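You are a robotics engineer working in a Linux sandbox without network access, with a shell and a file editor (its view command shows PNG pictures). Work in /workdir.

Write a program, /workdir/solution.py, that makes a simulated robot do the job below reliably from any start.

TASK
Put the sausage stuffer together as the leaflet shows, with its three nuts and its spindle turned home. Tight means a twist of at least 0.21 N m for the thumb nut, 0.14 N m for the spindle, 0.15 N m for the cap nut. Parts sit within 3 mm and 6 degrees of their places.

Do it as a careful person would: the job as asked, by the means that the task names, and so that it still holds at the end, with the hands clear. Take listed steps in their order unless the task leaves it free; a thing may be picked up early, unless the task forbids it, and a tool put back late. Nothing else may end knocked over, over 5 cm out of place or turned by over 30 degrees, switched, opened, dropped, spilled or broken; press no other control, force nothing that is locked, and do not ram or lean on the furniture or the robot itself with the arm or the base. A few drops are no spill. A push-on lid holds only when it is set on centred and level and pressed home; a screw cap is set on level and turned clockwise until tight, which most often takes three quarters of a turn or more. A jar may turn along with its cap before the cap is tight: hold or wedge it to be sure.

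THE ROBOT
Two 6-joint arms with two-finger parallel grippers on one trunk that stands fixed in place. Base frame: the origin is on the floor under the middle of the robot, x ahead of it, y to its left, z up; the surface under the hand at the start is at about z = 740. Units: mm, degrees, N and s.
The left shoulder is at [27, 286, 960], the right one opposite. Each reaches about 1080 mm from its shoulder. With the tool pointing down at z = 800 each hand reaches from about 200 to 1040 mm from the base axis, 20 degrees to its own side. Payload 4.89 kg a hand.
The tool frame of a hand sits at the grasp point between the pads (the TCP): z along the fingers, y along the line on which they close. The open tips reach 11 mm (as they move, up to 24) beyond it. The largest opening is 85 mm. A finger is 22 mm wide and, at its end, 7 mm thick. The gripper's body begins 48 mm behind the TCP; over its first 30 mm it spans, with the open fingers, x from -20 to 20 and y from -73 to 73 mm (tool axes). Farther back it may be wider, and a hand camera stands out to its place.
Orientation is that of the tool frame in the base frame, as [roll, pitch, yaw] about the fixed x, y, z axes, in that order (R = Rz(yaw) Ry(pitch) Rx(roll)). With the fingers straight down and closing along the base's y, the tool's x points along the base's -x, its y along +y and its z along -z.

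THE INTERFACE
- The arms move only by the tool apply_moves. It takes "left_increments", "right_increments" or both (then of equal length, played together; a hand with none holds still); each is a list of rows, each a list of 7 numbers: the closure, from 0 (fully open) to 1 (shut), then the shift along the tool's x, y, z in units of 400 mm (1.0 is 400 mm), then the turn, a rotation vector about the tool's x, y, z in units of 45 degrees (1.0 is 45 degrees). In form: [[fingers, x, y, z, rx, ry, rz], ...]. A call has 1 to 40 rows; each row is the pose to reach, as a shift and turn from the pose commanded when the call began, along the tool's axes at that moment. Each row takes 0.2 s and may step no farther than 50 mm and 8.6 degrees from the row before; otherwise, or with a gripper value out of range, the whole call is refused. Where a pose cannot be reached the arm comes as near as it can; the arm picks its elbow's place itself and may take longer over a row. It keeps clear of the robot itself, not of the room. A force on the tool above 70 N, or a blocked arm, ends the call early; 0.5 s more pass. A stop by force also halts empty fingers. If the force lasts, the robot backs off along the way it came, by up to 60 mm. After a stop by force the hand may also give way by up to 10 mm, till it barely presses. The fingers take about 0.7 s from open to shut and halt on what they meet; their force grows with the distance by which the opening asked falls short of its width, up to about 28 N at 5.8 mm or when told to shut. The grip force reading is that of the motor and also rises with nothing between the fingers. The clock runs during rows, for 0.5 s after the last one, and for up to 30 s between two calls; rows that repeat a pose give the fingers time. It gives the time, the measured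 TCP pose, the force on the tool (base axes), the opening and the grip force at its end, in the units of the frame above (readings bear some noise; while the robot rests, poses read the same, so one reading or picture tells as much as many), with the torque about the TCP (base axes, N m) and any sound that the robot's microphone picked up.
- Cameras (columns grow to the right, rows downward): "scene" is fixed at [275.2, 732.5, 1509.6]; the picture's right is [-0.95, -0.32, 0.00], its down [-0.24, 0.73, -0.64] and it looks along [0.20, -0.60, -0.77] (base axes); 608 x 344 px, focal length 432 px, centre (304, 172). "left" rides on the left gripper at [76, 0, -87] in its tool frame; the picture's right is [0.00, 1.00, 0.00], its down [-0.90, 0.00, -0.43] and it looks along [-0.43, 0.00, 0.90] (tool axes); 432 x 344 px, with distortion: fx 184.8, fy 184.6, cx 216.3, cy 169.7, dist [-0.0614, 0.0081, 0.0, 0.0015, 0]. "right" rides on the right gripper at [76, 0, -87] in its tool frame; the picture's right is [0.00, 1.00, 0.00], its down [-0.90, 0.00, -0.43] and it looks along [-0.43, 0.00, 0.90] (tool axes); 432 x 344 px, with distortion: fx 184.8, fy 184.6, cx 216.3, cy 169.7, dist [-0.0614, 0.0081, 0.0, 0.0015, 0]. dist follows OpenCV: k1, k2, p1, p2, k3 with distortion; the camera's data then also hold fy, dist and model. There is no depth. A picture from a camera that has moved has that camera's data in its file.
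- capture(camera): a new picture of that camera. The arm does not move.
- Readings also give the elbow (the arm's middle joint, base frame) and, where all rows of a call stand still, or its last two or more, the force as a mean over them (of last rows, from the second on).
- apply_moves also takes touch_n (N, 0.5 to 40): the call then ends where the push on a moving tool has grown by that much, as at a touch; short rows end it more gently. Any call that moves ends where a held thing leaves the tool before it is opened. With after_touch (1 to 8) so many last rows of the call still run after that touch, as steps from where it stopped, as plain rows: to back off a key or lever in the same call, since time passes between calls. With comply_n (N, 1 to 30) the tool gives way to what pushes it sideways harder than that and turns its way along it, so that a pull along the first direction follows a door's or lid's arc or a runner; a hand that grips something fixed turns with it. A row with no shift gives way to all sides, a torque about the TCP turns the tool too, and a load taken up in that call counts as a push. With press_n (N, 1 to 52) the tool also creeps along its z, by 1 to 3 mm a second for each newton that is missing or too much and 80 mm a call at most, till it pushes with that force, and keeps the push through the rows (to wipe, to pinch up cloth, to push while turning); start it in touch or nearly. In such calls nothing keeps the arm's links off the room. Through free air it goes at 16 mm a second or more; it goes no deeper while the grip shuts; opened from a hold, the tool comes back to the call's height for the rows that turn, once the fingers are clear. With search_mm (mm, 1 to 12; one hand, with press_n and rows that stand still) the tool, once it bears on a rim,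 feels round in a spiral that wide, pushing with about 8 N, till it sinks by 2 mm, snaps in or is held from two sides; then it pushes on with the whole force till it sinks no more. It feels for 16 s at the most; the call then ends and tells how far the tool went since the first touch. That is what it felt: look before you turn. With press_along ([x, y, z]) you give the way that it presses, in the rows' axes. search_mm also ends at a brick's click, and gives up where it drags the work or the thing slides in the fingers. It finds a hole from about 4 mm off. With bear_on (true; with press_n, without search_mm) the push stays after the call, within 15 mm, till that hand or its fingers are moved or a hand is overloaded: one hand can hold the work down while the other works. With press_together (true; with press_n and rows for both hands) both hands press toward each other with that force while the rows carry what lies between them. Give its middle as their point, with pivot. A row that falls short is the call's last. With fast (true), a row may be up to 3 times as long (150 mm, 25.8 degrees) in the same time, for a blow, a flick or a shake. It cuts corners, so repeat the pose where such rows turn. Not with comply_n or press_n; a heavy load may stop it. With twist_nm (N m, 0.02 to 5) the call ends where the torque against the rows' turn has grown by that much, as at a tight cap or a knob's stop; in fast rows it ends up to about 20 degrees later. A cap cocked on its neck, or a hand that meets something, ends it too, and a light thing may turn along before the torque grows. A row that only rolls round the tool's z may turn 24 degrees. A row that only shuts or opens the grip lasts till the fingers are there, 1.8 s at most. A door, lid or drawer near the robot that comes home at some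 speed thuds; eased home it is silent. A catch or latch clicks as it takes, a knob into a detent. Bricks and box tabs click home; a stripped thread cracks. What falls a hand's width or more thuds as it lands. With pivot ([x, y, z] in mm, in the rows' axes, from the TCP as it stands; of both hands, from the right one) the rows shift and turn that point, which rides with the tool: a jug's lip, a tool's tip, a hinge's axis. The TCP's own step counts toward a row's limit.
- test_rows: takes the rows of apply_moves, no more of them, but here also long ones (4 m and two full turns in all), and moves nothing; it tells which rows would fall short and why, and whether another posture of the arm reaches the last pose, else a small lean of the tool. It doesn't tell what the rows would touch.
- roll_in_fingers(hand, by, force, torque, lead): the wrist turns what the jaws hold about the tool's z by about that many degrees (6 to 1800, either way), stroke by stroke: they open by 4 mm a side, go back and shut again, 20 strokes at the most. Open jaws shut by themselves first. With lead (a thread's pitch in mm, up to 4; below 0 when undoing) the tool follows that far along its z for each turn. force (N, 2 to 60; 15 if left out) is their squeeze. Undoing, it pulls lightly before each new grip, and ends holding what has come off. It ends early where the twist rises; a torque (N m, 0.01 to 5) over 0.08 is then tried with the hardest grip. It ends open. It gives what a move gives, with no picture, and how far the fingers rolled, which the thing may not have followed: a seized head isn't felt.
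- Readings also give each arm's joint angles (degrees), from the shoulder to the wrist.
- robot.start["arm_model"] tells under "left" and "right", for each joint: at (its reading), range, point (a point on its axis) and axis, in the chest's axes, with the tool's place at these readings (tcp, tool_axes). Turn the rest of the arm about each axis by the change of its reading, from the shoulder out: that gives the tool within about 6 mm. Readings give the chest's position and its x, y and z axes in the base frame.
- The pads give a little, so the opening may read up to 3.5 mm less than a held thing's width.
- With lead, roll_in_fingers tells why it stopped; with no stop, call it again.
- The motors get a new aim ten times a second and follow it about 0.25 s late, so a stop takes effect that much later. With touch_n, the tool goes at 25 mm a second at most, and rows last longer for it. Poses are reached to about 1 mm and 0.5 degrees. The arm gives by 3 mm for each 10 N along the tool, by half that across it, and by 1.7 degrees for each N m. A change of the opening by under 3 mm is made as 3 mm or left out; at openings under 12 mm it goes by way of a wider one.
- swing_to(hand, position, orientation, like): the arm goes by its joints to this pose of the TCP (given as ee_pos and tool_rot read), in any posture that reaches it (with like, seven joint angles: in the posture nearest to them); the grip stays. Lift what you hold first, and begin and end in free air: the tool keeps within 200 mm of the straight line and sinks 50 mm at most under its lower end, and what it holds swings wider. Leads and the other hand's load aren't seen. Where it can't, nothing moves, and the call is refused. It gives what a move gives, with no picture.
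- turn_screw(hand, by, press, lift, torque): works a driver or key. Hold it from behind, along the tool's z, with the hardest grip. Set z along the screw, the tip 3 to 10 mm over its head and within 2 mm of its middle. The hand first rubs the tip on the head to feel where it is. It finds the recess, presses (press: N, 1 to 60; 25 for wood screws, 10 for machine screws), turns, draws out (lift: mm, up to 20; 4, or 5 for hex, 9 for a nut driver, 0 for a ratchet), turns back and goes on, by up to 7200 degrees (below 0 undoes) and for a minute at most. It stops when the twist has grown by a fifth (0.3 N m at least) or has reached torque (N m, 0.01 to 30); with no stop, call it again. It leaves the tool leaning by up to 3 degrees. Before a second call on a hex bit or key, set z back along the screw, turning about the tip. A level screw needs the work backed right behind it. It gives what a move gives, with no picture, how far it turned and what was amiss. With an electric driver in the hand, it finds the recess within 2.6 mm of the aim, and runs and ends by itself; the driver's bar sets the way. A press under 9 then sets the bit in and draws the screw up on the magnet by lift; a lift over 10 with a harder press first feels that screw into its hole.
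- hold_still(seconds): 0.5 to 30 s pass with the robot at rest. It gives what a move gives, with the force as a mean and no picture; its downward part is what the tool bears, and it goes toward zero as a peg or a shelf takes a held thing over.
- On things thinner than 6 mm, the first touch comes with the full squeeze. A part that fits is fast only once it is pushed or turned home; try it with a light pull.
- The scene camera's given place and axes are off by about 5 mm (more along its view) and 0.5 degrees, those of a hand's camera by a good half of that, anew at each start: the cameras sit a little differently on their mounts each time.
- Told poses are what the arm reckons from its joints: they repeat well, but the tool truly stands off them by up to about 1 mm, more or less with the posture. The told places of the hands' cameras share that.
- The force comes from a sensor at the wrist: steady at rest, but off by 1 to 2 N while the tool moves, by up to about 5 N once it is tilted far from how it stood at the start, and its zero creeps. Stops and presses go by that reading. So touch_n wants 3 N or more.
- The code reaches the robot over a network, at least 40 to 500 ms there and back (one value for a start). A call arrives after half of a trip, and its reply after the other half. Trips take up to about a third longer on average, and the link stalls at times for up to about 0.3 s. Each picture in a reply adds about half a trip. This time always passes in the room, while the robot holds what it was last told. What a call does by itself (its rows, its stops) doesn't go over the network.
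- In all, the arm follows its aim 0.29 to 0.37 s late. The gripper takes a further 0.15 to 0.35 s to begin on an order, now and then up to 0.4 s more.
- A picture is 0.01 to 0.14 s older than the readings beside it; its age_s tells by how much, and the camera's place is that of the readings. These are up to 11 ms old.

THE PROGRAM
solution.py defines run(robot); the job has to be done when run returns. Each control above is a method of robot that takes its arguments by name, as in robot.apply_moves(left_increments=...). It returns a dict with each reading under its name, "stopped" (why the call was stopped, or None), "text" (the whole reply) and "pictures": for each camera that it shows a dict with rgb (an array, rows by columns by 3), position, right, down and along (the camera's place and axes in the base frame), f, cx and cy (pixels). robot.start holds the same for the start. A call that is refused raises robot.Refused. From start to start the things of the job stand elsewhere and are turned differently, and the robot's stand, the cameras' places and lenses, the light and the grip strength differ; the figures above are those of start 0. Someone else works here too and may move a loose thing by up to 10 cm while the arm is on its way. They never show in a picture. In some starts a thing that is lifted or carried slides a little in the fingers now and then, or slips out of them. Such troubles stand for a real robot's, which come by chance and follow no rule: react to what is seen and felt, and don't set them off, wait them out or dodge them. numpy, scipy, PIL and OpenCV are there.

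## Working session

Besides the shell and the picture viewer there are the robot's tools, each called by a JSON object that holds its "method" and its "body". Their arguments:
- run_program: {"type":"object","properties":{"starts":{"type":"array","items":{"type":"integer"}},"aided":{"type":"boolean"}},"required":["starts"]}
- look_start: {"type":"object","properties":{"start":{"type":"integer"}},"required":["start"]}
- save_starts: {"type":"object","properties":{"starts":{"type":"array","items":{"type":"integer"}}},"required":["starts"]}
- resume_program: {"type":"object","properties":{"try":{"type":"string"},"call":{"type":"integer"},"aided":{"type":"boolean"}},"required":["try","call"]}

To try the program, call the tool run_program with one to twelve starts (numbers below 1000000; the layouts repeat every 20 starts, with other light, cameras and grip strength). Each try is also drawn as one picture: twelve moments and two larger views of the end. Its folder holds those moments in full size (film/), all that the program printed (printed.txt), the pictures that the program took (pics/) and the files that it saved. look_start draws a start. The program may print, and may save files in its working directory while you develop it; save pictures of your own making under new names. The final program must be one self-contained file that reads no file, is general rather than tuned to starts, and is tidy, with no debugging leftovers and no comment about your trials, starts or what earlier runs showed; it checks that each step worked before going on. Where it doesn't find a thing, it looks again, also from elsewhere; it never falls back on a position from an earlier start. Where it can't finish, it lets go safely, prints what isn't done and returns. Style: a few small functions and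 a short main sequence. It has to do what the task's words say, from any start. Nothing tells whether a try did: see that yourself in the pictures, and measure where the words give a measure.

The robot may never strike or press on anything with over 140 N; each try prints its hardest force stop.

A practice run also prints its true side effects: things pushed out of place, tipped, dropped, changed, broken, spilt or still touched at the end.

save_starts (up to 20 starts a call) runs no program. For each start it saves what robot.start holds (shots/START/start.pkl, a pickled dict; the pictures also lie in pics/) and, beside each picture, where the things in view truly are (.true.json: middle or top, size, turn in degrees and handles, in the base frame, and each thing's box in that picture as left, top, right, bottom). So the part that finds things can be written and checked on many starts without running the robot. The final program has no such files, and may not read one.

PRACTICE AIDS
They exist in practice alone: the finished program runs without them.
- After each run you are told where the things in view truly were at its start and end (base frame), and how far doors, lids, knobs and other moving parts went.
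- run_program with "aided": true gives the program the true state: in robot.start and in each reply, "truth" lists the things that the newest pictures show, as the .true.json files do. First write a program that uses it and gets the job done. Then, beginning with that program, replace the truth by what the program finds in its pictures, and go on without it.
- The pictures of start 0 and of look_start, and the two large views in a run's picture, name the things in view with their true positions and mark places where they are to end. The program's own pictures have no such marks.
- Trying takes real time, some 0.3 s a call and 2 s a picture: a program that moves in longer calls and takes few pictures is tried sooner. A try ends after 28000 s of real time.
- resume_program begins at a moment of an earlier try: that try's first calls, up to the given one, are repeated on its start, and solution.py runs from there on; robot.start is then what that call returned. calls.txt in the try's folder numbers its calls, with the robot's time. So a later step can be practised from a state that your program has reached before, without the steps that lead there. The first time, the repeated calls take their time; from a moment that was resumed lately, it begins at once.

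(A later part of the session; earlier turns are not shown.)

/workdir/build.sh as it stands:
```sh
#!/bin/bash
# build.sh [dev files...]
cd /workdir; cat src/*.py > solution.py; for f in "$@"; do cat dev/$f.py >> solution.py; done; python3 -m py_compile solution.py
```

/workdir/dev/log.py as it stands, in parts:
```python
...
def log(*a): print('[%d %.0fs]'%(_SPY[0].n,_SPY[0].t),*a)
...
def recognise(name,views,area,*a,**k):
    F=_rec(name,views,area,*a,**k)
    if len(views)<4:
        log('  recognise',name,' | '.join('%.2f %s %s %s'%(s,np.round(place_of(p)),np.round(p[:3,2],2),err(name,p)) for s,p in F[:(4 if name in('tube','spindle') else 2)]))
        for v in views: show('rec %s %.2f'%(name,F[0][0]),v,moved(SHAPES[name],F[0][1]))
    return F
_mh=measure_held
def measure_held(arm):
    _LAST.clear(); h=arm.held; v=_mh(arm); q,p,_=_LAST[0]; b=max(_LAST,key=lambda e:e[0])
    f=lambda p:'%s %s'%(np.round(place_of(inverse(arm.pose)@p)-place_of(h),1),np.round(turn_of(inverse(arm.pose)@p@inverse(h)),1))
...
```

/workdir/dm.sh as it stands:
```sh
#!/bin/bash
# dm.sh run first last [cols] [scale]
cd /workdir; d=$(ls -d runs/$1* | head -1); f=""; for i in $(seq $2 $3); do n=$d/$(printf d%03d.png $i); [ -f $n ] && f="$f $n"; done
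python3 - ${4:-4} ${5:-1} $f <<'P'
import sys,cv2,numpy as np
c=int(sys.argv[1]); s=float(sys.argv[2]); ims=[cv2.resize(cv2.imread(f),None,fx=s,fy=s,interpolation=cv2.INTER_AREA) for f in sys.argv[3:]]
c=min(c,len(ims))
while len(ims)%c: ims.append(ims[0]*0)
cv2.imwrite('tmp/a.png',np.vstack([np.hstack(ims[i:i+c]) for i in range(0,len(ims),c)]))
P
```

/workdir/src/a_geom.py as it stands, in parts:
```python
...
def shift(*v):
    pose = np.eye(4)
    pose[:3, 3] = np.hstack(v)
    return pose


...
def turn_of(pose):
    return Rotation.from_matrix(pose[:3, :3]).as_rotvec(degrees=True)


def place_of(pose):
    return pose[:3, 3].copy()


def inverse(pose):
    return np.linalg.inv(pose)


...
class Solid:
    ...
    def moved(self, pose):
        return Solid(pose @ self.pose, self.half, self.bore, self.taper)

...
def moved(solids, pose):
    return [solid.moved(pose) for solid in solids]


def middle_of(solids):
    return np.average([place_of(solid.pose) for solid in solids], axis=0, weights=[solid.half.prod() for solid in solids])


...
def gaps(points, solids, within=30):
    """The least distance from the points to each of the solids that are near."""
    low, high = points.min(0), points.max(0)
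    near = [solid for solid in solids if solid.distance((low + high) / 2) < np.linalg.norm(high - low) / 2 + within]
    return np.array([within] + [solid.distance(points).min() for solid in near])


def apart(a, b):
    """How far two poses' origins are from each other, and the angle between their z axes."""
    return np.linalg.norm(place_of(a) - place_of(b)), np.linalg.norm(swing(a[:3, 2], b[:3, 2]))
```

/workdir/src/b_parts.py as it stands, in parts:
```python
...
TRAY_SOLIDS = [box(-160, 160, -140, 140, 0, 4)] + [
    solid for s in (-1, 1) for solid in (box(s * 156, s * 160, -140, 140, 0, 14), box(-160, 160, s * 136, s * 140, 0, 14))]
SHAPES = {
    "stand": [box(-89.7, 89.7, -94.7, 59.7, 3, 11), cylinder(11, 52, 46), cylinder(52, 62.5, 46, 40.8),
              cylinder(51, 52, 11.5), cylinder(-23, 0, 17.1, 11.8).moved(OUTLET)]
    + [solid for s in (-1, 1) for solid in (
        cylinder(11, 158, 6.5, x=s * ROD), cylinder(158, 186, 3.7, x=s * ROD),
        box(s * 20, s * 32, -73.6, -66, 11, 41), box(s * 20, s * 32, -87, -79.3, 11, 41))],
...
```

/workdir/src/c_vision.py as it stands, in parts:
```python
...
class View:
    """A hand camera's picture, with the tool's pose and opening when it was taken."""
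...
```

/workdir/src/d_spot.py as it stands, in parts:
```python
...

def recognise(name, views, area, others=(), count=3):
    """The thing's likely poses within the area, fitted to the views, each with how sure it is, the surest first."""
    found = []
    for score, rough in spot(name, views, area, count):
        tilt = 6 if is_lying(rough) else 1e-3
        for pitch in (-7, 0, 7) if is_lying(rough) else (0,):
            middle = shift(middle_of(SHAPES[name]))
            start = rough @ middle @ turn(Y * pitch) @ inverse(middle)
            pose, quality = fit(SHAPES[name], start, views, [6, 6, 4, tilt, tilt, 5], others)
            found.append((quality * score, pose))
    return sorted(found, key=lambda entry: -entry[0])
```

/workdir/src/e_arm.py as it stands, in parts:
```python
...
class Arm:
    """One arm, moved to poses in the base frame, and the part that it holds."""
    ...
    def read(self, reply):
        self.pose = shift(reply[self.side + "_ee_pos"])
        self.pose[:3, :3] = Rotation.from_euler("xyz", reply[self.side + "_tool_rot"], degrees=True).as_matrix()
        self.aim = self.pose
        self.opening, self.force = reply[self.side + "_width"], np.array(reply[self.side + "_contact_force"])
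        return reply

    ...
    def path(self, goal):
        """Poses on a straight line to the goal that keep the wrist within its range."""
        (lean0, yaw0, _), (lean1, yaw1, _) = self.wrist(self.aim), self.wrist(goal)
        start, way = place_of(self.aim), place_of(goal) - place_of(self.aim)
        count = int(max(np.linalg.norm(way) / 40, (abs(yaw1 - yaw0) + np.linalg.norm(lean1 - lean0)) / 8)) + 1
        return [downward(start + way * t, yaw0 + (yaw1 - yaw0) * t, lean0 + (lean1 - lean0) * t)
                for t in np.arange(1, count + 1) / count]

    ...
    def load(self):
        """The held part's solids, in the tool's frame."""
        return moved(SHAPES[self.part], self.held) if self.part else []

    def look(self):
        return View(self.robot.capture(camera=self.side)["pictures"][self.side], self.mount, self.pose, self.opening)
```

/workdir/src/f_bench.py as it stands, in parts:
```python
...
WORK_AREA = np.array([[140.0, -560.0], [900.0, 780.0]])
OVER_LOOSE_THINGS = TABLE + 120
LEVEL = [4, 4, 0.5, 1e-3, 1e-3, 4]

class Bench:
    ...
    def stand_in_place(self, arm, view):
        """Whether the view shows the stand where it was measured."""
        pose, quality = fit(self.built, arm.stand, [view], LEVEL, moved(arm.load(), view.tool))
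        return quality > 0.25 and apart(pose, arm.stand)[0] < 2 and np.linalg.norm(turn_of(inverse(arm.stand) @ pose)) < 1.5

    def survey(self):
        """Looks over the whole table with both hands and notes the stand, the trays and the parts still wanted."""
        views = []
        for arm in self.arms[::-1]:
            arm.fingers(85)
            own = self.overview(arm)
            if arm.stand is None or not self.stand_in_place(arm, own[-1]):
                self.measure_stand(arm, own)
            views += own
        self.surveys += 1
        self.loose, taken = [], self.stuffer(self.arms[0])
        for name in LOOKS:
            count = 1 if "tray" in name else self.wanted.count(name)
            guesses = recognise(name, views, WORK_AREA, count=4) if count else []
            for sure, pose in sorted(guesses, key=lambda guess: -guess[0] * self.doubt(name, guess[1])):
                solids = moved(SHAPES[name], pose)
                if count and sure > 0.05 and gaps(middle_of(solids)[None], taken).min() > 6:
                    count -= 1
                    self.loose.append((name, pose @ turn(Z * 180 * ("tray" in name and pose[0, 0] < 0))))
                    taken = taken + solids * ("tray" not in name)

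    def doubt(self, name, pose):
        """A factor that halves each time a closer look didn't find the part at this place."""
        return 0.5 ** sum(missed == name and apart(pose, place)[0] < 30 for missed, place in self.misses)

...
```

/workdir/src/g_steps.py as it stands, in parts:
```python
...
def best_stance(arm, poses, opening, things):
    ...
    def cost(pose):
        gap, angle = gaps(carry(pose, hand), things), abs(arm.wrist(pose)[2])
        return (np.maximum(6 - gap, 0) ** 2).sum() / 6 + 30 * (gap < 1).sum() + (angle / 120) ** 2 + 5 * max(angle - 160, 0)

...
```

```bash
cd /workdir && python3 - <<'P'
import pickle,glob,json,numpy as np
import sys; sys.path.insert(0,'.')
exec(open('src/a_geom.py').read()); exec(open('src/b_parts.py').read()); exec(open('src/c_vision.py').read())
np.set_printoptions(precision=2,suppress=True)
for run in('017_start19','017_start7'):
  js={f:json.load(open(f)) for f in sorted(glob.glob('runs/%s/pics/*.json'%run)) if 'true' not in f}
  P=np.array([j['position'] for j in js.values()]); names=list(js)
  for f in sorted(glob.glob('runs/%s/d*.pkl'%run))[:22]:
    d=pickle.load(open(f,'rb')); cam=d['view']['tool']@shift(76,0,-87)
    k=np.linalg.norm(P-place_of(cam),axis=1).argmin()
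    print(f[-8:],d['label'],names[k][-16:],P[k]-place_of(cam), js[names[k]].get('age_s'))
P
```

```text
d001.pkl measure_stand stand 0.72 s/022_right.json [0.24 1.51 0.07] 0.034
d002.pkl measure_stand stand 0.68 cs/046_left.json [-0.19  0.59 -0.5 ] 0.034
d003.pkl rec tube 0.49 cs/053_left.json [-0.02  0.54 -0.27] 0.048
d004.pkl rec tube 0.49 cs/057_left.json [-0.08  1.16 -0.37] 0.029
d005.pkl grasp tube 0.72 cs/064_left.json [-0.    1.17 -0.53] 0.032
d006.pkl held tube 0.68 cs/068_left.json [-0.46  1.03 -0.33] 0.043
d007.pkl stand_in_place stand 0.62 cs/068_left.json [-0.46  1.03 -0.33] 0.043
d008.pkl measure_stand stand 0.63 cs/088_left.json [-0.18  0.62 -0.47] 0.045
d009.pkl held tube 0.69 cs/095_left.json [-0.56  0.93 -0.26] 0.028
d010.pkl check_seat tube 0.78 cs/104_left.json [-0.4   0.82 -0.71] 0.043
d011.pkl rec clip 0.36 cs/111_left.json [-0.03  0.64 -0.2 ] 0.046
d012.pkl rec clip 0.36 cs/115_left.json [-0.05  1.23 -0.4 ] 0.047
d013.pkl grasp clip 0.83 cs/124_left.json [ 0.04  0.99 -0.5 ] 0.036
d014.pkl held clip 0.69 cs/130_left.json [-0.06  0.94 -0.47] 0.019
d015.pkl stand_in_place stand 0.68 cs/130_left.json [-0.06  0.94 -0.47] 0.019
d016.pkl held clip 0.74 cs/133_left.json [-0.39  1.29 -0.16] 0.041
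d017.pkl held clip 0.71 cs/139_left.json [-0.13  1.34 -0.5 ] 0.049
d018.pkl held clip 0.82 cs/145_left.json [-0.32  1.6  -0.2 ] 0.044
d019.pkl held clip 0.81 cs/156_left.json [-0.33  1.42 -0.3 ] 0.042
d020.pkl stand_in_place stand 0.69 cs/156_left.json [-0.33  1.42 -0.3 ] 0.042
d021.pkl held clip 0.73 cs/162_left.json [-0.33  1.72 -0.2 ] 0.027
d022.pkl held clip 0.82 cs/156_left.json [-0.18  0.77  0.1 ] 0.042
d001.pkl measure_stand stand 0.71 s/023_right.json [ 0.13  1.29 -0.33] 0.084
d002.pkl measure_stand stand 0.74 cs/048_left.json [-0.38  0.48 -0.57] 0.088
d003.pkl rec tube 0.39 cs/055_left.json [-0.29  0.45 -0.43] 0.092
d004.pkl rec tube 0.39 cs/059_left.json [-0.02  1.01 -0.4 ] 0.081
d005.pkl stand_in_place stand 0.67 s/076_right.json [-0.59  1.4  -0.06] 0.095
d006.pkl stand_in_place stand 0.62 cs/088_left.json [-0.55  1.19 -0.57] 0.089
d007.pkl rec tube 0.40 cs/059_left.json [-0.32  0.62 -0.97] 0.081
d008.pkl rec tube 0.40 cs/097_left.json [-0.33  0.43 -0.4 ] 0.068
d009.pkl grasp tube 0.74 cs/105_left.json [-0.48  0.61 -0.56] 0.074
d010.pkl held tube 0.67 cs/110_left.json [ 0.06  0.42 -0.63] 0.077
d011.pkl stand_in_place stand 0.51 cs/110_left.json [ 0.06  0.42 -0.63] 0.077
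d012.pkl measure_stand stand 0.63 cs/130_left.json [-0.37  0.62 -0.26] 0.087
d013.pkl held tube 0.71 cs/137_left.json [-0.16  0.52 -0.67] 0.087
d014.pkl check_seat tube 0.72 cs/143_left.json [-0.12  0.7  -0.57] 0.08
d015.pkl rec clip 0.39 cs/149_left.json [-0.26  0.54 -0.5 ] 0.073
d016.pkl rec clip 0.39 cs/152_left.json [-0.47  1.1  -0.47] 0.092
d017.pkl grasp clip 0.85 cs/160_left.json [-0.33  1.25 -0.4 ] 0.07
d018.pkl held clip 0.71 cs/165_left.json [-0.58  0.59 -0.27] 0.096
d019.pkl stand_in_place stand 0.66 cs/165_left.json [-0.58  0.59 -0.27] 0.096
d020.pkl held clip 0.64 cs/170_left.json [-0.59  0.64 -0.63] 0.072
d021.pkl held clip 0.61 cs/178_left.json [-0.43  0.59 -0.53] 0.09
d022.pkl held clip 0.84 cs/216_left.json [-0.53  0.29  0.15] 0.092
```

```bash
cd /workdir && ./dm.sh 017_start0 24 35 4 0.9
```

```text
(no output)
```

View /workdir/tmp/a.png

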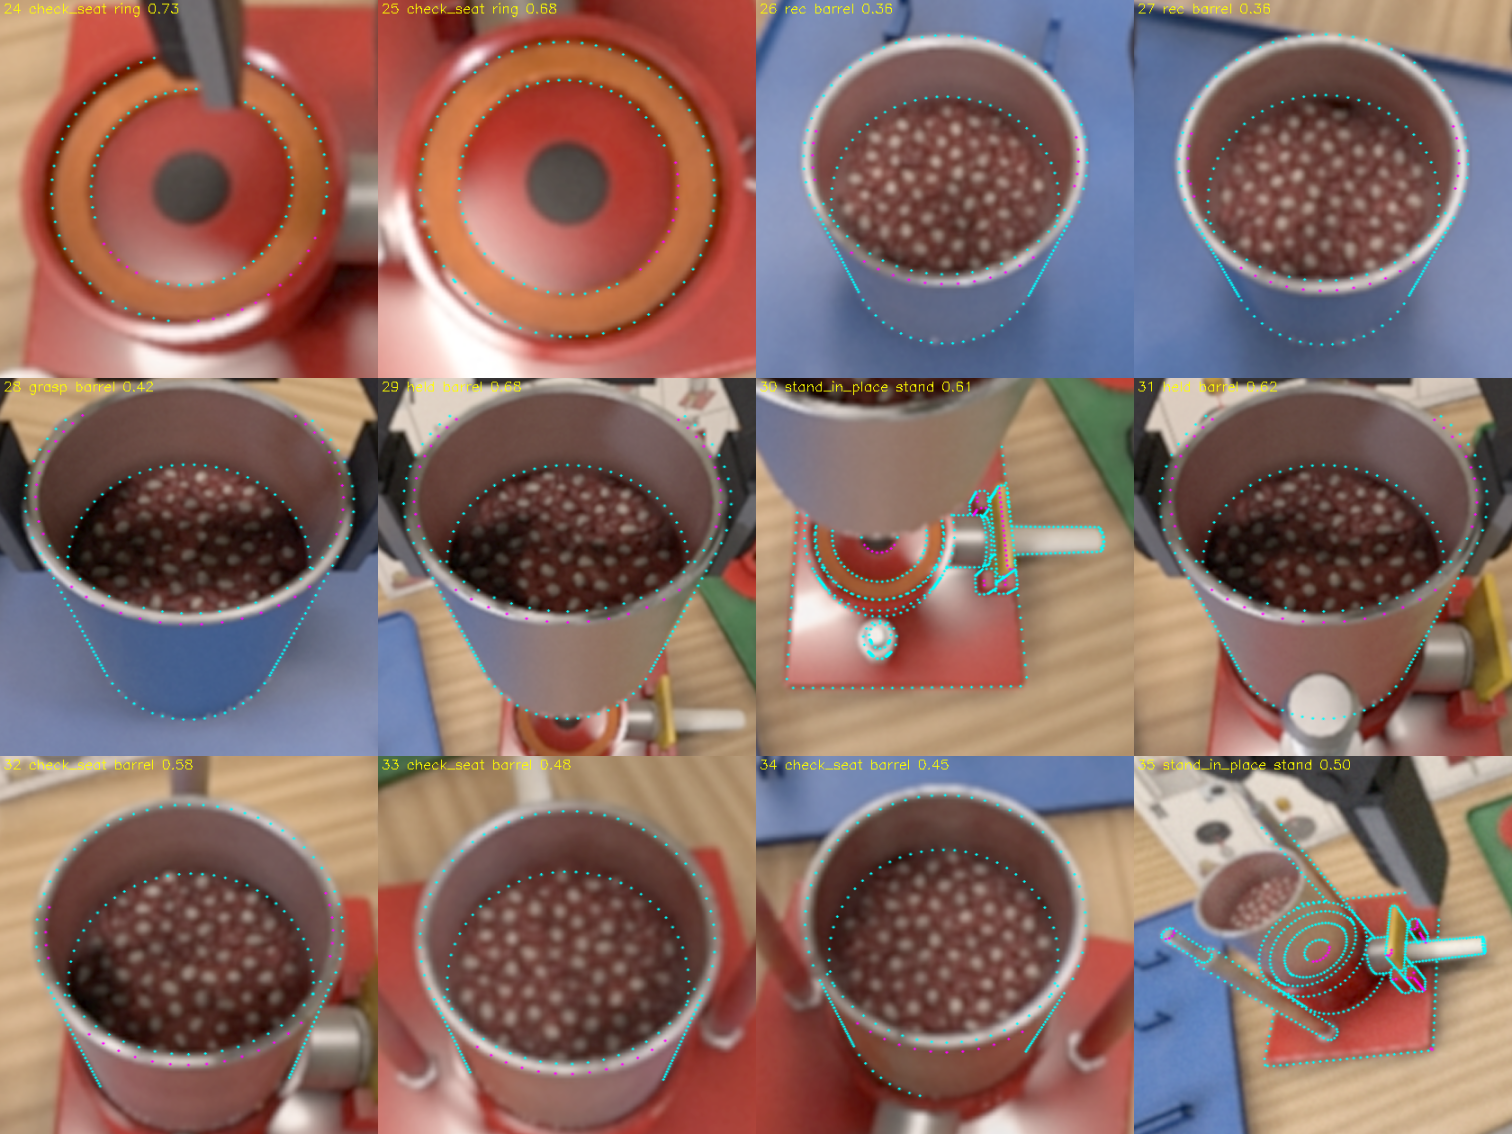

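```bash
cd /workdir && python3 - <<'P'
import re
def sub(f,a,b):
    s=open(f).read(); assert s.count(a)==1,(f,a,s.count(a)); open(f,'w').write(s.replace(a,b))
sub('src/e_arm.py','''        return View(self.robot.capture(camera=self.side)["pictures"][self.side], self.mount, self.pose, self.opening)''',
'''        aim, reply = self.aim, self.read(self.robot.capture(camera=self.side))
        self.aim = aim
        return View(reply["pictures"][self.side], self.mount, self.pose, self.opening)''')
sub('src/f_bench.py','LEVEL = [4, 4, 0.5, 1e-3, 1e-3, 4]','LEVEL = [4, 4, 1e-3, 1e-3, 1e-3, 4]')
sub('src/f_bench.py','apart(pose, arm.stand)[0] < 2 and np.linalg.norm(turn_of(inverse(arm.stand) @ pose)) < 1.5','apart(pose, arm.stand)[0] < 2.5 and np.linalg.norm(turn_of(inverse(arm.stand) @ pose)) < 1.5')
sub('src/d_spot.py','def recognise(name, views, area, others=(), count=3):','def recognise(name, views, area, others=(), count=3, rise=4):')
sub('src/d_spot.py','[6, 6, 4, tilt, tilt, 5]','[6, 6, max(rise, tilt * 0.7), tilt, tilt, 5]')
sub('src/f_bench.py','recognise(name, views, WORK_AREA, count=4) if count else []','recognise(name, views, WORK_AREA, count=4, rise=1e-3) if count else []')
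sub('src/f_bench.py','''        """A factor that halves each time a closer look didn't find the part at this place."""
        return 0.5 **''','''        """A factor that is 0 far from the stand and the trays, and halves each time a closer look found nothing there."""
        homes = SHAPES["stand"][0].moved(self.arms[0].stand), *(TRAY_SOLIDS[0].moved(at) for tray, at in self.loose if "tray" in tray)
        near = "tray" in name or gaps(middle_of(moved(SHAPES[name], pose))[None], homes, 200).min() < 130
        return near * 0.5 **''')
sub('src/f_bench.py','if count and sure > 0.05 and','if count and sure * self.doubt(name, pose) > 0.03 and')
sub('src/g_steps.py','(np.maximum(6 - gap, 0) ** 2).sum() / 6','(np.maximum(8 - gap, 0) ** 2).sum() / 8')
sub('dev/log.py','''_mh=measure_held
def measure_held(arm):
    _LAST.clear(); h=arm.held; v=_mh(arm);''','''_mh=measure_held
def measure_held(arm):
    _LAST.clear(); h=arm.held; v=_mh(arm); arm.held=h;''')
P
cat >> dev/log.py <<'P'
_cs=check_seat
def check_seat(*a):
    try: _cs(*a)
    except Failed as e: log('  CHECK ALARM',e)
_lk=Arm.look
def _look(self):
    p=self.pose; v=_lk(self); d=inverse(p)@self.pose
    if np.linalg.norm(place_of(d))>0.4 or np.linalg.norm(turn_of(d))>0.2: log('  settled',place_of(d).round(1),turn_of(d).round(1))
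    return v
Arm.look=_look
_gr=grasp
def grasp(arm,name,*a):
    fg=arm.fingers
    def f(o): fg(o); log('  width',name,arm.opening) if o==0 else 0
    arm.fingers=f
    try: _gr(arm,name,*a)
    finally: del arm.fingers
P
cat > L.sh <<'P'
#!/bin/bash
# L.sh run first last [width] [pattern]
grep -v '^\.$\|^---\|^     blue' /workdir/runs/$1/printed.txt | grep -E "${5:-.}" | cut -c1-${4:-200} | sed -n "$2,$3p"
P
chmod +x L.sh; ./build.sh harness log && echo ok
```

```text
ok
```

{"method": "run_program", "body": {"starts": [19,0,2,7,1,4,6,9], "aided": true}}

```text
start 19: the program crashed; ended at 7 s after 4 calls; force stops 0; side effects: none; picture: runs/018_start19/film.png
truly, at the start (base frame, mm): stuffer stand middle [622.0, 142.0, 833.0], turned -72.0 degrees; sealing ring middle [495.0, 499.0, 754.0], turned -90.0 degrees; filled barrel middle [672.0, 496.0, 786.0], turned -125.0 degrees; piston middle [482.0, -79.0, 763.0], turned -95.0 degrees; barrel cover middle [671.0, -97.0, 755.0], turned -95.0 degrees; yoke middle [607.0, -252.0, 752.0], turned -5.0 degrees; hand grip middle [575.0, -83.0, 752.0], turned -95.0 degrees; stuffing tube middle [635.0, 376.0, 764.0], turned -90.0 degrees; locking clip middle [496.0, 374.0, 773.0], turned -90.0 degrees; thumb nut middle [464.0, -173.0, 750.0], turned -95.0 degrees; thumb nut middle [451.0, -231.0, 750.0], turned -143.0 degrees; spindle middle [570.0, -162.0, 793.0], turned -95.0 degrees; cap nut middle [619.0, -167.0, 752.0], turned -6.0 degrees; salt shaker middle [850.0, -620.0, 898.0], turned -90.0 degrees; spindle tray middle [570.0, -157.0, 753.0], turned -95.0 degrees; sausage stuffer leaflet middle [873.0, 178.0, 873.0], turned -90.0 degrees
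truly, at the end (base frame, mm): stuffer stand middle [622.0, 142.0, 833.0], turned -72.0 degrees; sealing ring middle [495.0, 499.0, 754.0], turned -90.0 degrees; filled barrel middle [672.0, 496.0, 786.0], turned -125.0 degrees; piston middle [482.0, -79.0, 763.0], turned -95.0 degrees; barrel cover middle [671.0, -97.0, 755.0], turned -95.0 degrees; yoke middle [607.0, -252.0, 752.0], turned -5.0 degrees; hand grip middle [575.0, -83.0, 752.0], turned -95.0 degrees; stuffing tube middle [635.0, 376.0, 764.0], turned -90.0 degrees; locking clip middle [496.0, 374.0, 773.0], turned -90.0 degrees; thumb nut middle [464.0, -173.0, 750.0], turned -95.0 degrees; thumb nut middle [451.0, -231.0, 750.0], turned -143.0 degrees; spindle middle [570.0, -162.0, 793.0], turned -95.0 degrees; cap nut middle [619.0, -167.0, 752.0], turned -6.0 degrees; spindle tray middle [570.0, -157.0, 753.0], turned -95.0 degrees; barrel tray middle [581.0, 440.0, 752.0], turned -90.0 degrees
[0 0s] STEP 0 tube
Traceback (most recent call last):
  File "solution.py", line 1101, in run
    _SPY[0]=Spy(robot); _run(_SPY[0]); print('-'*3000)
                        ~~~~^^^^^^^^^
  File "solution.py", line 993, in run
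    assemble(bench, name, seat, depth)
    ~~~~~~~~^^^^^^^^^^^^^^^^^^^^^^^^^^
  File "solution.py", line 1091, in assemble
    log('STEP',k,name); _as(bench,name,seat,depth)
                        ~~~^^^^^^^^^^^^^^^^^^^^^^^
  File "solution.py", line 974, in assemble
    bench.survey()
    ~~~~~~~~~~~~^^
  File "solution.py", line 1078, in _survey
    _sv(self); log('survey',[a.mount for a in self.arms]); print('     '+'; '.join('%s %s'%(n,err(n,p) or np.round(place_of(p))) for n,p in self.loose))
    ~~~^^^^^^
  File "solution.py", line 710, in survey
    own = self.overview(arm)
  File "solution.py", line 686, in overview
    views.append(arm.look())
                 ~~~~~~~~^^
  File "solution.py", line 1108, in _look
    p=self.pose; v=_lk(self); d=inverse(p)@self.pose
                   ~~~^^^^^^
  File "solution.py", line 609, in look
    aim, reply = self.aim, self.read(self.robot.capture(camera=self.side))
                           ~~~~~~~~~^^^^^^^^^^^^^^^^^^^^^^^^^^^^^^^^^^^^^^
  File "solution.py", line 521, in read
    self.pose = shift(reply[self.side + "_ee_pos"])
                      ~~~~~^^^^^^^^^^^^^^^^^^^^^^^
KeyError: 'right_ee_pos'

start 0: the program crashed; ended at 8 s after 4 calls; force stops 0; side effects: none; picture: runs/018_start0/film.png
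truly, at the start (base frame, mm): stuffer stand middle [567.0, 108.0, 833.0], turned -19.0 degrees; sealing ring middle [495.0, 435.0, 754.0], turned -90.0 degrees; filled barrel middle [627.0, 414.0, 786.0], turned -166.0 degrees; piston middle [477.0, -126.0, 763.0], turned -89.0 degrees; barrel cover middle [667.0, -125.0, 755.0], turned -89.0 degrees; yoke middle [619.0, -286.0, 752.0], turned 1.0 degrees; hand grip middle [570.0, -120.0, 752.0], turned -89.0 degrees; stuffing tube middle [633.0, 311.0, 764.0], turned -90.0 degrees; locking clip middle [495.0, 310.0, 773.0], turned -90.0 degrees; thumb nut middle [623.0, -214.0, 750.0], turned 16.0 degrees; thumb nut middle [444.0, -251.0, 750.0], turned 88.0 degrees; spindle middle [573.0, -199.0, 793.0], turned -89.0 degrees; cap nut middle [678.0, -215.0, 752.0], turned -89.0 degrees; salt shaker middle [850.0, -670.0, 898.0], turned -90.0 degrees; barrel tray middle [580.0, 375.0, 752.0], turned -90.0 degrees; spindle tray middle [573.0, -194.0, 753.0], turned -89.0 degrees
truly, at the end (base frame, mm): stuffer stand middle [567.0, 108.0, 833.0], turned -19.0 degrees; sealing ring middle [495.0, 435.0, 754.0], turned -90.0 degrees; filled barrel middle [627.0, 414.0, 786.0], turned -166.0 degrees; piston middle [477.0, -126.0, 763.0], turned -89.0 degrees; barrel cover middle [667.0, -125.0, 755.0], turned -89.0 degrees; yoke middle [619.0, -286.0, 752.0], turned 1.0 degrees; hand grip middle [570.0, -120.0, 752.0], turned -89.0 degrees; stuffing tube middle [633.0, 311.0, 764.0], turned -90.0 degrees; locking clip middle [495.0, 310.0, 773.0], turned -90.0 degrees; thumb nut middle [623.0, -214.0, 750.0], turned 16.0 degrees; thumb nut middle [444.0, -251.0, 750.0], turned 88.0 degrees; spindle middle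 [573.0, -199.0, 793.0], turned -89.0 degrees; cap nut middle [678.0, -215.0, 752.0], turned -89.0 degrees; spindle tray middle [573.0, -194.0, 753.0], turned -89.0 degrees; barrel tray middle [580.0, 375.0, 752.0], turned -90.0 degrees
[0 0s] STEP 0 tube
Traceback (most recent call last):
  File "solution.py", line 1101, in run
    _SPY[0]=Spy(robot); _run(_SPY[0]); print('-'*3000)
                        ~~~~^^^^^^^^^
  File "solution.py", line 993, in run
    assemble(bench, name, seat, depth)
    ~~~~~~~~^^^^^^^^^^^^^^^^^^^^^^^^^^
  File "solution.py", line 1091, in assemble
    log('STEP',k,name); _as(bench,name,seat,depth)
                        ~~~^^^^^^^^^^^^^^^^^^^^^^^
  File "solution.py", line 974, in assemble
    bench.survey()
    ~~~~~~~~~~~~^^
  File "solution.py", line 1078, in _survey
    _sv(self); log('survey',[a.mount for a in self.arms]); print('     '+'; '.join('%s %s'%(n,err(n,p) or np.round(place_of(p))) for n,p in self.loose))
    ~~~^^^^^^
  File "solution.py", line 710, in survey
    own = self.overview(arm)
  File "solution.py", line 686, in overview
    views.append(arm.look())
                 ~~~~~~~~^^
  File "solution.py", line 1108, in _look
    p=self.pose; v=_lk(self); d=inverse(p)@self.pose
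                   ~~~^^^^^^
  File "solution.py", line 609, in look
    aim, reply = self.aim, self.read(self.robot.capture(camera=self.side))
                           ~~~~~~~~~^^^^^^^^^^^^^^^^^^^^^^^^^^^^^^^^^^^^^^
  File "solution.py", line 521, in read
    self.pose = shift(reply[self.side + "_ee_pos"])
                      ~~~~~^^^^^^^^^^^^^^^^^^^^^^^
KeyError: 'right_ee_pos'

start 2: the program crashed; ended at 10 s after 4 calls; force stops 0; side effects: none; picture: runs/018_start2/film.png
truly, at the start (base frame, mm): stuffer stand middle [436.0, 59.0, 833.0], turned 24.0 degrees; sealing ring middle [345.0, 385.0, 754.0], turned -90.0 degrees; filled barrel middle [500.0, 385.0, 786.0], turned -90.0 degrees; piston middle [323.0, -153.0, 763.0], turned -87.0 degrees; barrel cover middle [513.0, -144.0, 755.0], turned -87.0 degrees; yoke middle [472.0, -307.0, 752.0], turned 4.0 degrees; hand grip middle [416.0, -144.0, 752.0], turned -87.0 degrees; stuffing tube middle [495.0, 239.0, 757.0], turned -148.0 degrees; locking clip middle [345.0, 260.0, 773.0], turned -90.0 degrees; thumb nut middle [319.0, -249.0, 750.0], turned -87.0 degrees; thumb nut middle [344.0, -345.0, 750.0], turned 168.0 degrees; spindle middle [412.0, -255.0, 756.0], turned -100.0 degrees; cap nut middle [567.0, -226.0, 752.0], turned 138.0 degrees; sausage stuffer leaflet middle [723.0, 6.0, 873.0], turned -86.0 degrees; salt shaker middle [700.0, -720.0, 898.0], turned -90.0 degrees; spindle tray middle [422.0, -218.0, 753.0], turned -87.0 degrees
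truly, at the end (base frame, mm): stuffer stand middle [436.0, 59.0, 833.0], turned 24.0 degrees; sealing ring middle [345.0, 385.0, 754.0], turned -90.0 degrees; filled barrel middle [500.0, 385.0, 786.0], turned -90.0 degrees; piston middle [323.0, -153.0, 763.0], turned -87.0 degrees; barrel cover middle [513.0, -144.0, 755.0], turned -87.0 degrees; yoke middle [472.0, -307.0, 752.0], turned 4.0 degrees; hand grip middle [416.0, -144.0, 752.0], turned -87.0 degrees; stuffing tube middle [495.0, 239.0, 757.0], turned -148.0 degrees; locking clip middle [345.0, 260.0, 773.0], turned -90.0 degrees; thumb nut middle [319.0, -249.0, 750.0], turned -87.0 degrees; thumb nut middle [344.0, -345.0, 750.0], turned 168.0 degrees; spindle middle [412.0, -255.0, 756.0], turned -100.0 degrees; cap nut middle [567.0, -226.0, 752.0], turned 138.0 degrees; spindle tray middle [422.0, -218.0, 753.0], turned -87.0 degrees; barrel tray middle [430.0, 325.0, 752.0], turned -90.0 degrees; sausage stuffer leaflet middle [723.0, 6.0, 873.0], turned -86.0 degrees
[0 0s] STEP 0 tube
Traceback (most recent call last):
  File "solution.py", line 1101, in run
    _SPY[0]=Spy(robot); _run(_SPY[0]); print('-'*3000)
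                        ~~~~^^^^^^^^^
  File "solution.py", line 993, in run
    assemble(bench, name, seat, depth)
    ~~~~~~~~^^^^^^^^^^^^^^^^^^^^^^^^^^
  File "solution.py", line 1091, in assemble
    log('STEP',k,name); _as(bench,name,seat,depth)
                        ~~~^^^^^^^^^^^^^^^^^^^^^^^
  File "solution.py", line 974, in assemble
    bench.survey()
    ~~~~~~~~~~~~^^
  File "solution.py", line 1078, in _survey
    _sv(self); log('survey',[a.mount for a in self.arms]); print('     '+'; '.join('%s %s'%(n,err(n,p) or np.round(place_of(p))) for n,p in self.loose))
    ~~~^^^^^^
  File "solution.py", line 710, in survey
    own = self.overview(arm)
  File "solution.py", line 686, in overview
    views.append(arm.look())
                 ~~~~~~~~^^
  File "solution.py", line 1108, in _look
    p=self.pose; v=_lk(self); d=inverse(p)@self.pose
                   ~~~^^^^^^
  File "solution.py", line 609, in look
    aim, reply = self.aim, self.read(self.robot.capture(camera=self.side))
                           ~~~~~~~~~^^^^^^^^^^^^^^^^^^^^^^^^^^^^^^^^^^^^^^
  File "solution.py", line 521, in read
    self.pose = shift(reply[self.side + "_ee_pos"])
                      ~~~~~^^^^^^^^^^^^^^^^^^^^^^^
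KeyError: 'right_ee_pos'

start 7: the program crashed; ended at 9 s after 4 calls; force stops 0; side effects: none; picture: runs/018_start7/film.png
truly, at the start (base frame, mm): stuffer stand middle [523.0, 38.0, 833.0], turned 37.0 degrees; sealing ring middle [436.0, 398.0, 754.0], turned -88.0 degrees; filled barrel middle [562.0, 370.0, 786.0], turned 21.0 degrees; piston middle [425.0, -171.0, 763.0], turned -91.0 degrees; barrel cover middle [615.0, -178.0, 755.0], turned -91.0 degrees; yoke middle [587.0, -346.0, 752.0], turned -171.0 degrees; hand grip middle [518.0, -170.0, 752.0], turned -91.0 degrees; stuffing tube middle [579.0, 280.0, 764.0], turned -87.0 degrees; locking clip middle [441.0, 273.0, 773.0], turned -88.0 degrees; thumb nut middle [413.0, -266.0, 750.0], turned -91.0 degrees; thumb nut middle [388.0, -360.0, 750.0], turned -139.0 degrees; spindle middle [506.0, -277.0, 756.0], turned -105.0 degrees; cap nut middle [563.0, -259.0, 752.0], turned -11.0 degrees; sausage stuffer leaflet middle [821.0, 81.0, 873.0], turned -93.0 degrees; spindle tray middle [518.0, -244.0, 753.0], turned -91.0 degrees; barrel tray middle [523.0, 341.0, 752.0], turned -88.0 degrees
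truly, at the end (base frame, mm): stuffer stand middle [523.0, 38.0, 833.0], turned 37.0 degrees; sealing ring middle [436.0, 398.0, 754.0], turned -88.0 degrees; filled barrel middle [562.0, 370.0, 786.0], turned 21.0 degrees; piston middle [425.0, -171.0, 763.0], turned -91.0 degrees; barrel cover middle [615.0, -178.0, 755.0], turned -91.0 degrees; yoke middle [587.0, -346.0, 752.0], turned -171.0 degrees; hand grip middle [518.0, -170.0, 752.0], turned -91.0 degrees; stuffing tube middle [579.0, 280.0, 764.0], turned -87.0 degrees; locking clip middle [441.0, 273.0, 773.0], turned -88.0 degrees; thumb nut middle [413.0, -266.0, 750.0], turned -91.0 degrees; thumb nut middle [388.0, -360.0, 750.0], turned -139.0 degrees; spindle middle [506.0, -277.0, 756.0], turned -105.0 degrees; cap nut middle [563.0, -259.0, 752.0], turned -11.0 degrees; spindle tray middle [518.0, -244.0, 753.0], turned -91.0 degrees; barrel tray middle [523.0, 341.0, 752.0], turned -88.0 degrees
[0 0s] STEP 0 tube
Traceback (most recent call last):
  File "solution.py", line 1101, in run
    _SPY[0]=Spy(robot); _run(_SPY[0]); print('-'*3000)
                        ~~~~^^^^^^^^^
  File "solution.py", line 993, in run
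    assemble(bench, name, seat, depth)
    ~~~~~~~~^^^^^^^^^^^^^^^^^^^^^^^^^^
  File "solution.py", line 1091, in assemble
    log('STEP',k,name); _as(bench,name,seat,depth)
                        ~~~^^^^^^^^^^^^^^^^^^^^^^^
  File "solution.py", line 974, in assemble
    bench.survey()
    ~~~~~~~~~~~~^^
  File "solution.py", line 1078, in _survey
    _sv(self); log('survey',[a.mount for a in self.arms]); print('     '+'; '.join('%s %s'%(n,err(n,p) or np.round(place_of(p))) for n,p in self.loose))
    ~~~^^^^^^
  File "solution.py", line 710, in survey
    own = self.overview(arm)
  File "solution.py", line 686, in overview
    views.append(arm.look())
                 ~~~~~~~~^^
  File "solution.py", line 1108, in _look
    p=self.pose; v=_lk(self); d=inverse(p)@self.pose
                   ~~~^^^^^^
  File "solution.py", line 609, in look
    aim, reply = self.aim, self.read(self.robot.capture(camera=self.side))
                           ~~~~~~~~~^^^^^^^^^^^^^^^^^^^^^^^^^^^^^^^^^^^^^^
  File "solution.py", line 521, in read
    self.pose = shift(reply[self.side + "_ee_pos"])
                      ~~~~~^^^^^^^^^^^^^^^^^^^^^^^
KeyError: 'right_ee_pos'

start 1: the program crashed; ended at 7 s after 4 calls; force stops 0; side effects: none; picture: runs/018_start1/film.png
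truly, at the start (base frame, mm): stuffer stand middle [502.0, 184.0, 833.0], turned -73.0 degrees; sealing ring middle [435.0, 537.0, 754.0], turned -87.0 degrees; filled barrel middle [561.0, 515.0, 786.0], turned -106.0 degrees; piston middle [435.0, -15.0, 763.0], turned -90.0 degrees; barrel cover middle [625.0, -17.0, 755.0], turned -90.0 degrees; yoke middle [600.0, -252.0, 748.0], turned 174.0 degrees; hand grip middle [528.0, -11.0, 752.0], turned -90.0 degrees; stuffing tube middle [580.0, 421.0, 764.0], turned -87.0 degrees; locking clip middle [442.0, 413.0, 773.0], turned -87.0 degrees; thumb nut middle [447.0, -96.0, 750.0], turned -17.0 degrees; thumb nut middle [459.0, -184.0, 750.0], turned 24.0 degrees; spindle middle [662.0, -95.0, 759.0], turned -177.0 degrees; cap nut middle [605.0, -116.0, 752.0], turned 162.0 degrees; spindle tray middle [530.0, -85.0, 753.0], turned -90.0 degrees; barrel tray middle [523.0, 482.0, 752.0], turned -87.0 degrees; sausage stuffer leaflet middle [814.0, 174.0, 873.0], turned -93.0 degrees
truly, at the end (base frame, mm): stuffer stand middle [502.0, 184.0, 833.0], turned -73.0 degrees; sealing ring middle [435.0, 537.0, 754.0], turned -87.0 degrees; filled barrel middle [561.0, 515.0, 786.0], turned -106.0 degrees; piston middle [435.0, -15.0, 763.0], turned -90.0 degrees; barrel cover middle [625.0, -17.0, 755.0], turned -90.0 degrees; yoke middle [600.0, -252.0, 748.0], turned 174.0 degrees; hand grip middle [528.0, -11.0, 752.0], turned -90.0 degrees; stuffing tube middle [580.0, 421.0, 764.0], turned -87.0 degrees; locking clip middle [442.0, 413.0, 773.0], turned -87.0 degrees; thumb nut middle [447.0, -96.0, 750.0], turned -17.0 degrees; thumb nut middle [459.0, -184.0, 750.0], turned 24.0 degrees; spindle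 middle [662.0, -95.0, 759.0], turned -177.0 degrees; cap nut middle [605.0, -116.0, 752.0], turned 162.0 degrees; spindle tray middle [530.0, -85.0, 753.0], turned -90.0 degrees; barrel tray middle [523.0, 482.0, 752.0], turned -87.0 degrees
[0 0s] STEP 0 tube
Traceback (most recent call last):
  File "solution.py", line 1101, in run
    _SPY[0]=Spy(robot); _run(_SPY[0]); print('-'*3000)
                        ~~~~^^^^^^^^^
  File "solution.py", line 993, in run
    assemble(bench, name, seat, depth)
    ~~~~~~~~^^^^^^^^^^^^^^^^^^^^^^^^^^
  File "solution.py", line 1091, in assemble
    log('STEP',k,name); _as(bench,name,seat,depth)
                        ~~~^^^^^^^^^^^^^^^^^^^^^^^
  File "solution.py", line 974, in assemble
    bench.survey()
    ~~~~~~~~~~~~^^
  File "solution.py", line 1078, in _survey
    _sv(self); log('survey',[a.mount for a in self.arms]); print('     '+'; '.join('%s %s'%(n,err(n,p) or np.round(place_of(p))) for n,p in self.loose))
    ~~~^^^^^^
  File "solution.py", line 710, in survey
    own = self.overview(arm)
  File "solution.py", line 686, in overview
    views.append(arm.look())
                 ~~~~~~~~^^
  File "solution.py", line 1108, in _look
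    p=self.pose; v=_lk(self); d=inverse(p)@self.pose
                   ~~~^^^^^^
  File "solution.py", line 609, in look
    aim, reply = self.aim, self.read(self.robot.capture(camera=self.side))
                           ~~~~~~~~~^^^^^^^^^^^^^^^^^^^^^^^^^^^^^^^^^^^^^^
  File "solution.py", line 521, in read
    self.pose = shift(reply[self.side + "_ee_pos"])
                      ~~~~~^^^^^^^^^^^^^^^^^^^^^^^
KeyError: 'right_ee_pos'

start 4: the program crashed; ended at 7 s after 4 calls; force stops 0; side effects: none; picture: runs/018_start4/film.png
truly, at the start (base frame, mm): stuffer stand middle [463.0, 136.0, 833.0], turned 21.0 degrees; sealing ring middle [345.0, 485.0, 754.0], turned -90.0 degrees; filled barrel middle [502.0, 446.0, 786.0], turned 63.0 degrees; piston middle [335.0, -66.0, 763.0], turned -92.0 degrees; barrel cover middle [524.0, -76.0, 755.0], turned -92.0 degrees; yoke middle [468.0, -234.0, 752.0], turned -2.0 degrees; hand grip middle [428.0, -66.0, 752.0], turned -92.0 degrees; stuffing tube middle [476.0, 302.0, 761.0], turned 53.0 degrees; locking clip middle [345.0, 360.0, 773.0], turned -90.0 degrees; thumb nut middle [292.0, -154.0, 750.0], turned -179.0 degrees; thumb nut middle [346.0, -250.0, 750.0], turned 14.0 degrees; spindle middle [359.0, -142.0, 756.0], turned 143.0 degrees; cap nut middle [558.0, -159.0, 752.0], turned 6.0 degrees; sausage stuffer leaflet middle [722.0, 179.0, 873.0], turned -93.0 degrees; spindle tray middle [427.0, -140.0, 753.0], turned -92.0 degrees; barrel tray middle [430.0, 425.0, 752.0], turned -90.0 degrees
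truly, at the end (base frame, mm): stuffer stand middle [463.0, 136.0, 833.0], turned 21.0 degrees; sealing ring middle [345.0, 485.0, 754.0], turned -90.0 degrees; filled barrel middle [502.0, 446.0, 786.0], turned 63.0 degrees; piston middle [335.0, -66.0, 763.0], turned -92.0 degrees; barrel cover middle [524.0, -76.0, 755.0], turned -92.0 degrees; yoke middle [468.0, -234.0, 752.0], turned -2.0 degrees; hand grip middle [428.0, -66.0, 752.0], turned -92.0 degrees; stuffing tube middle [476.0, 302.0, 761.0], turned 53.0 degrees; locking clip middle [345.0, 360.0, 773.0], turned -90.0 degrees; thumb nut middle [292.0, -154.0, 750.0], turned -179.0 degrees; thumb nut middle [346.0, -250.0, 750.0], turned 14.0 degrees; spindle middle [359.0, -142.0, 756.0], turned 143.0 degrees; cap nut middle [558.0, -159.0, 752.0], turned 6.0 degrees; spindle tray middle [427.0, -140.0, 753.0], turned -92.0 degrees; barrel tray middle [430.0, 425.0, 752.0], turned -90.0 degrees
[0 0s] STEP 0 tube
Traceback (most recent call last):
  File "solution.py", line 1101, in run
    _SPY[0]=Spy(robot); _run(_SPY[0]); print('-'*3000)
                        ~~~~^^^^^^^^^
  File "solution.py", line 993, in run
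    assemble(bench, name, seat, depth)
    ~~~~~~~~^^^^^^^^^^^^^^^^^^^^^^^^^^
  File "solution.py", line 1091, in assemble
    log('STEP',k,name); _as(bench,name,seat,depth)
                        ~~~^^^^^^^^^^^^^^^^^^^^^^^
  File "solution.py", line 974, in assemble
    bench.survey()
    ~~~~~~~~~~~~^^
  File "solution.py", line 1078, in _survey
    _sv(self); log('survey',[a.mount for a in self.arms]); print('     '+'; '.join('%s %s'%(n,err(n,p) or np.round(place_of(p))) for n,p in self.loose))
    ~~~^^^^^^
  File "solution.py", line 710, in survey
    own = self.overview(arm)
  File "solution.py", line 686, in overview
    views.append(arm.look())
                 ~~~~~~~~^^
  File "solution.py", line 1108, in _look
    p=self.pose; v=_lk(self); d=inverse(p)@self.pose
                   ~~~^^^^^^
  File "solution.py", line 609, in look
    aim, reply = self.aim, self.read(self.robot.capture(camera=self.side))
                           ~~~~~~~~~^^^^^^^^^^^^^^^^^^^^^^^^^^^^^^^^^^^^^^
  File "solution.py", line 521, in read
    self.pose = shift(reply[self.side + "_ee_pos"])
                      ~~~~~^^^^^^^^^^^^^^^^^^^^^^^
KeyError: 'right_ee_pos'

start 6: the program crashed; ended at 7 s after 4 calls; force stops 0; side effects: none; picture: runs/018_start6/film.png
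truly, at the start (base frame, mm): stuffer stand middle [471.0, 237.0, 833.0], turned -105.0 degrees; sealing ring middle [395.0, 585.0, 754.0], turned -90.0 degrees; filled barrel middle [508.0, 572.0, 786.0], turned -66.0 degrees; piston middle [368.0, 30.0, 763.0], turned -91.0 degrees; barrel cover middle [558.0, 25.0, 755.0], turned -91.0 degrees; yoke middle [506.0, -134.0, 752.0], turned -1.0 degrees; hand grip middle [461.0, 32.0, 752.0], turned -91.0 degrees; stuffing tube middle [533.0, 461.0, 764.0], turned -90.0 degrees; locking clip middle [395.0, 460.0, 773.0], turned -90.0 degrees; thumb nut middle [357.0, -65.0, 750.0], turned -91.0 degrees; thumb nut middle [328.0, -161.0, 750.0], turned 54.0 degrees; spindle middle [409.0, -79.0, 756.0], turned 16.0 degrees; cap nut middle [533.0, -69.0, 752.0], turned 49.0 degrees; sausage stuffer leaflet middle [765.0, 279.0, 873.0], turned -92.0 degrees; spindle tray middle [462.0, -42.0, 753.0], turned -91.0 degrees; barrel tray middle [480.0, 525.0, 752.0], turned -90.0 degrees
truly, at the end (base frame, mm): stuffer stand middle [471.0, 237.0, 833.0], turned -105.0 degrees; sealing ring middle [395.0, 585.0, 754.0], turned -90.0 degrees; filled barrel middle [508.0, 572.0, 786.0], turned -66.0 degrees; piston middle [368.0, 30.0, 763.0], turned -91.0 degrees; barrel cover middle [558.0, 25.0, 755.0], turned -91.0 degrees; yoke middle [506.0, -134.0, 752.0], turned -1.0 degrees; hand grip middle [461.0, 32.0, 752.0], turned -91.0 degrees; stuffing tube middle [533.0, 461.0, 764.0], turned -90.0 degrees; locking clip middle [395.0, 460.0, 773.0], turned -90.0 degrees; thumb nut middle [357.0, -65.0, 750.0], turned -91.0 degrees; thumb nut middle [328.0, -161.0, 750.0], turned 54.0 degrees; spindle middle [409.0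, -79.0, 756.0], turned 16.0 degrees; cap nut middle [533.0, -69.0, 752.0], turned 49.0 degrees; spindle tray middle [462.0, -42.0, 753.0], turned -91.0 degrees; barrel tray middle [480.0, 525.0, 752.0], turned -90.0 degrees
[0 0s] STEP 0 tube
Traceback (most recent call last):
  File "solution.py", line 1101, in run
    _SPY[0]=Spy(robot); _run(_SPY[0]); print('-'*3000)
                        ~~~~^^^^^^^^^
  File "solution.py", line 993, in run
    assemble(bench, name, seat, depth)
    ~~~~~~~~^^^^^^^^^^^^^^^^^^^^^^^^^^
  File "solution.py", line 1091, in assemble
    log('STEP',k,name); _as(bench,name,seat,depth)
                        ~~~^^^^^^^^^^^^^^^^^^^^^^^
  File "solution.py", line 974, in assemble
    bench.survey()
    ~~~~~~~~~~~~^^
  File "solution.py", line 1078, in _survey
    _sv(self); log('survey',[a.mount for a in self.arms]); print('     '+'; '.join('%s %s'%(n,err(n,p) or np.round(place_of(p))) for n,p in self.loose))
    ~~~^^^^^^
  File "solution.py", line 710, in survey
    own = self.overview(arm)
  File "solution.py", line 686, in overview
    views.append(arm.look())
                 ~~~~~~~~^^
  File "solution.py", line 1108, in _look
    p=self.pose; v=_lk(self); d=inverse(p)@self.pose
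                   ~~~^^^^^^
  File "solution.py", line 609, in look
    aim, reply = self.aim, self.read(self.robot.capture(camera=self.side))
                           ~~~~~~~~~^^^^^^^^^^^^^^^^^^^^^^^^^^^^^^^^^^^^^^
  File "solution.py", line 521, in read
    self.pose = shift(reply[self.side + "_ee_pos"])
                      ~~~~~^^^^^^^^^^^^^^^^^^^^^^^
KeyError: 'right_ee_pos'

start 9: the program crashed; ended at 7 s after 4 calls; force stops 0; side effects: none; picture: runs/018_start9/film.png
truly, at the start (base frame, mm): stuffer stand middle [555.0, 135.0, 833.0], turned -77.0 degrees; sealing ring middle [445.0, 485.0, 754.0], turned -90.0 degrees; filled barrel middle [579.0, 489.0, 786.0], turned -29.0 degrees; piston middle [417.0, -71.0, 763.0], turned -88.0 degrees; barrel cover middle [607.0, -68.0, 755.0], turned -88.0 degrees; yoke middle [561.0, -229.0, 752.0], turned 2.0 degrees; hand grip middle [510.0, -65.0, 752.0], turned -88.0 degrees; stuffing tube middle [589.0, 316.0, 761.0], turned -12.0 degrees; locking clip middle [445.0, 360.0, 773.0], turned -90.0 degrees; thumb nut middle [419.0, -156.0, 750.0], turned -39.0 degrees; thumb nut middle [403.0, -248.0, 750.0], turned 165.0 degrees; spindle middle [526.0, -178.0, 756.0], turned -142.0 degrees; cap nut middle [658.0, -157.0, 752.0], turned 81.0 degrees; sausage stuffer leaflet middle [823.0, 191.0, 873.0], turned -92.0 degrees; barrel tray middle [530.0, 425.0, 752.0], turned -90.0 degrees; spindle tray middle [514.0, -139.0, 753.0], turned -88.0 degrees
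truly, at the end (base frame, mm): stuffer stand middle [555.0, 135.0, 833.0], turned -77.0 degrees; sealing ring middle [445.0, 485.0, 754.0], turned -90.0 degrees; filled barrel middle [579.0, 489.0, 786.0], turned -29.0 degrees; piston middle [417.0, -71.0, 763.0], turned -88.0 degrees; barrel cover middle [607.0, -68.0, 755.0], turned -88.0 degrees; yoke middle [561.0, -229.0, 752.0], turned 2.0 degrees; hand grip middle [510.0, -65.0, 752.0], turned -88.0 degrees; stuffing tube middle [589.0, 316.0, 761.0], turned -12.0 degrees; locking clip middle [445.0, 360.0, 773.0], turned -90.0 degrees; thumb nut middle [419.0, -156.0, 750.0], turned -39.0 degrees; thumb nut middle [403.0, -248.0, 750.0], turned 165.0 degrees; spindle middle [526.0, -178.0, 756.0], turned -142.0 degrees; cap nut middle [658.0, -157.0, 752.0], turned 81.0 degrees; spindle tray middle [514.0, -139.0, 753.0], turned -88.0 degrees; barrel tray middle [530.0, 425.0, 752.0], turned -90.0 degrees
[0 0s] STEP 0 tube
Traceback (most recent call last):
  File "solution.py", line 1101, in run
    _SPY[0]=Spy(robot); _run(_SPY[0]); print('-'*3000)
                        ~~~~^^^^^^^^^
  File "solution.py", line 993, in run
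    assemble(bench, name, seat, depth)
    ~~~~~~~~^^^^^^^^^^^^^^^^^^^^^^^^^^
  File "solution.py", line 1091, in assemble
    log('STEP',k,name); _as(bench,name,seat,depth)
                        ~~~^^^^^^^^^^^^^^^^^^^^^^^
  File "solution.py", line 974, in assemble
    bench.survey()
    ~~~~~~~~~~~~^^
  File "solution.py", line 1078, in _survey
    _sv(self); log('survey',[a.mount for a in self.arms]); print('     '+'; '.join('%s %s'%(n,err(n,p) or np.round(place_of(p))) for n,p in self.loose))
    ~~~^^^^^^
  File "solution.py", line 710, in survey
    own = self.overview(arm)
  File "solution.py", line 686, in overview
    views.append(arm.look())
                 ~~~~~~~~^^
  File "solution.py", line 1108, in _look
    p=self.pose; v=_lk(self); d=inverse(p)@self.pose
                   ~~~^^^^^^
  File "solution.py", line 609, in look
    aim, reply = self.aim, self.read(self.robot.capture(camera=self.side))
                           ~~~~~~~~~^^^^^^^^^^^^^^^^^^^^^^^^^^^^^^^^^^^^^^
  File "solution.py", line 521, in read
    self.pose = shift(reply[self.side + "_ee_pos"])
                      ~~~~~^^^^^^^^^^^^^^^^^^^^^^^
KeyError: 'right_ee_pos'
```

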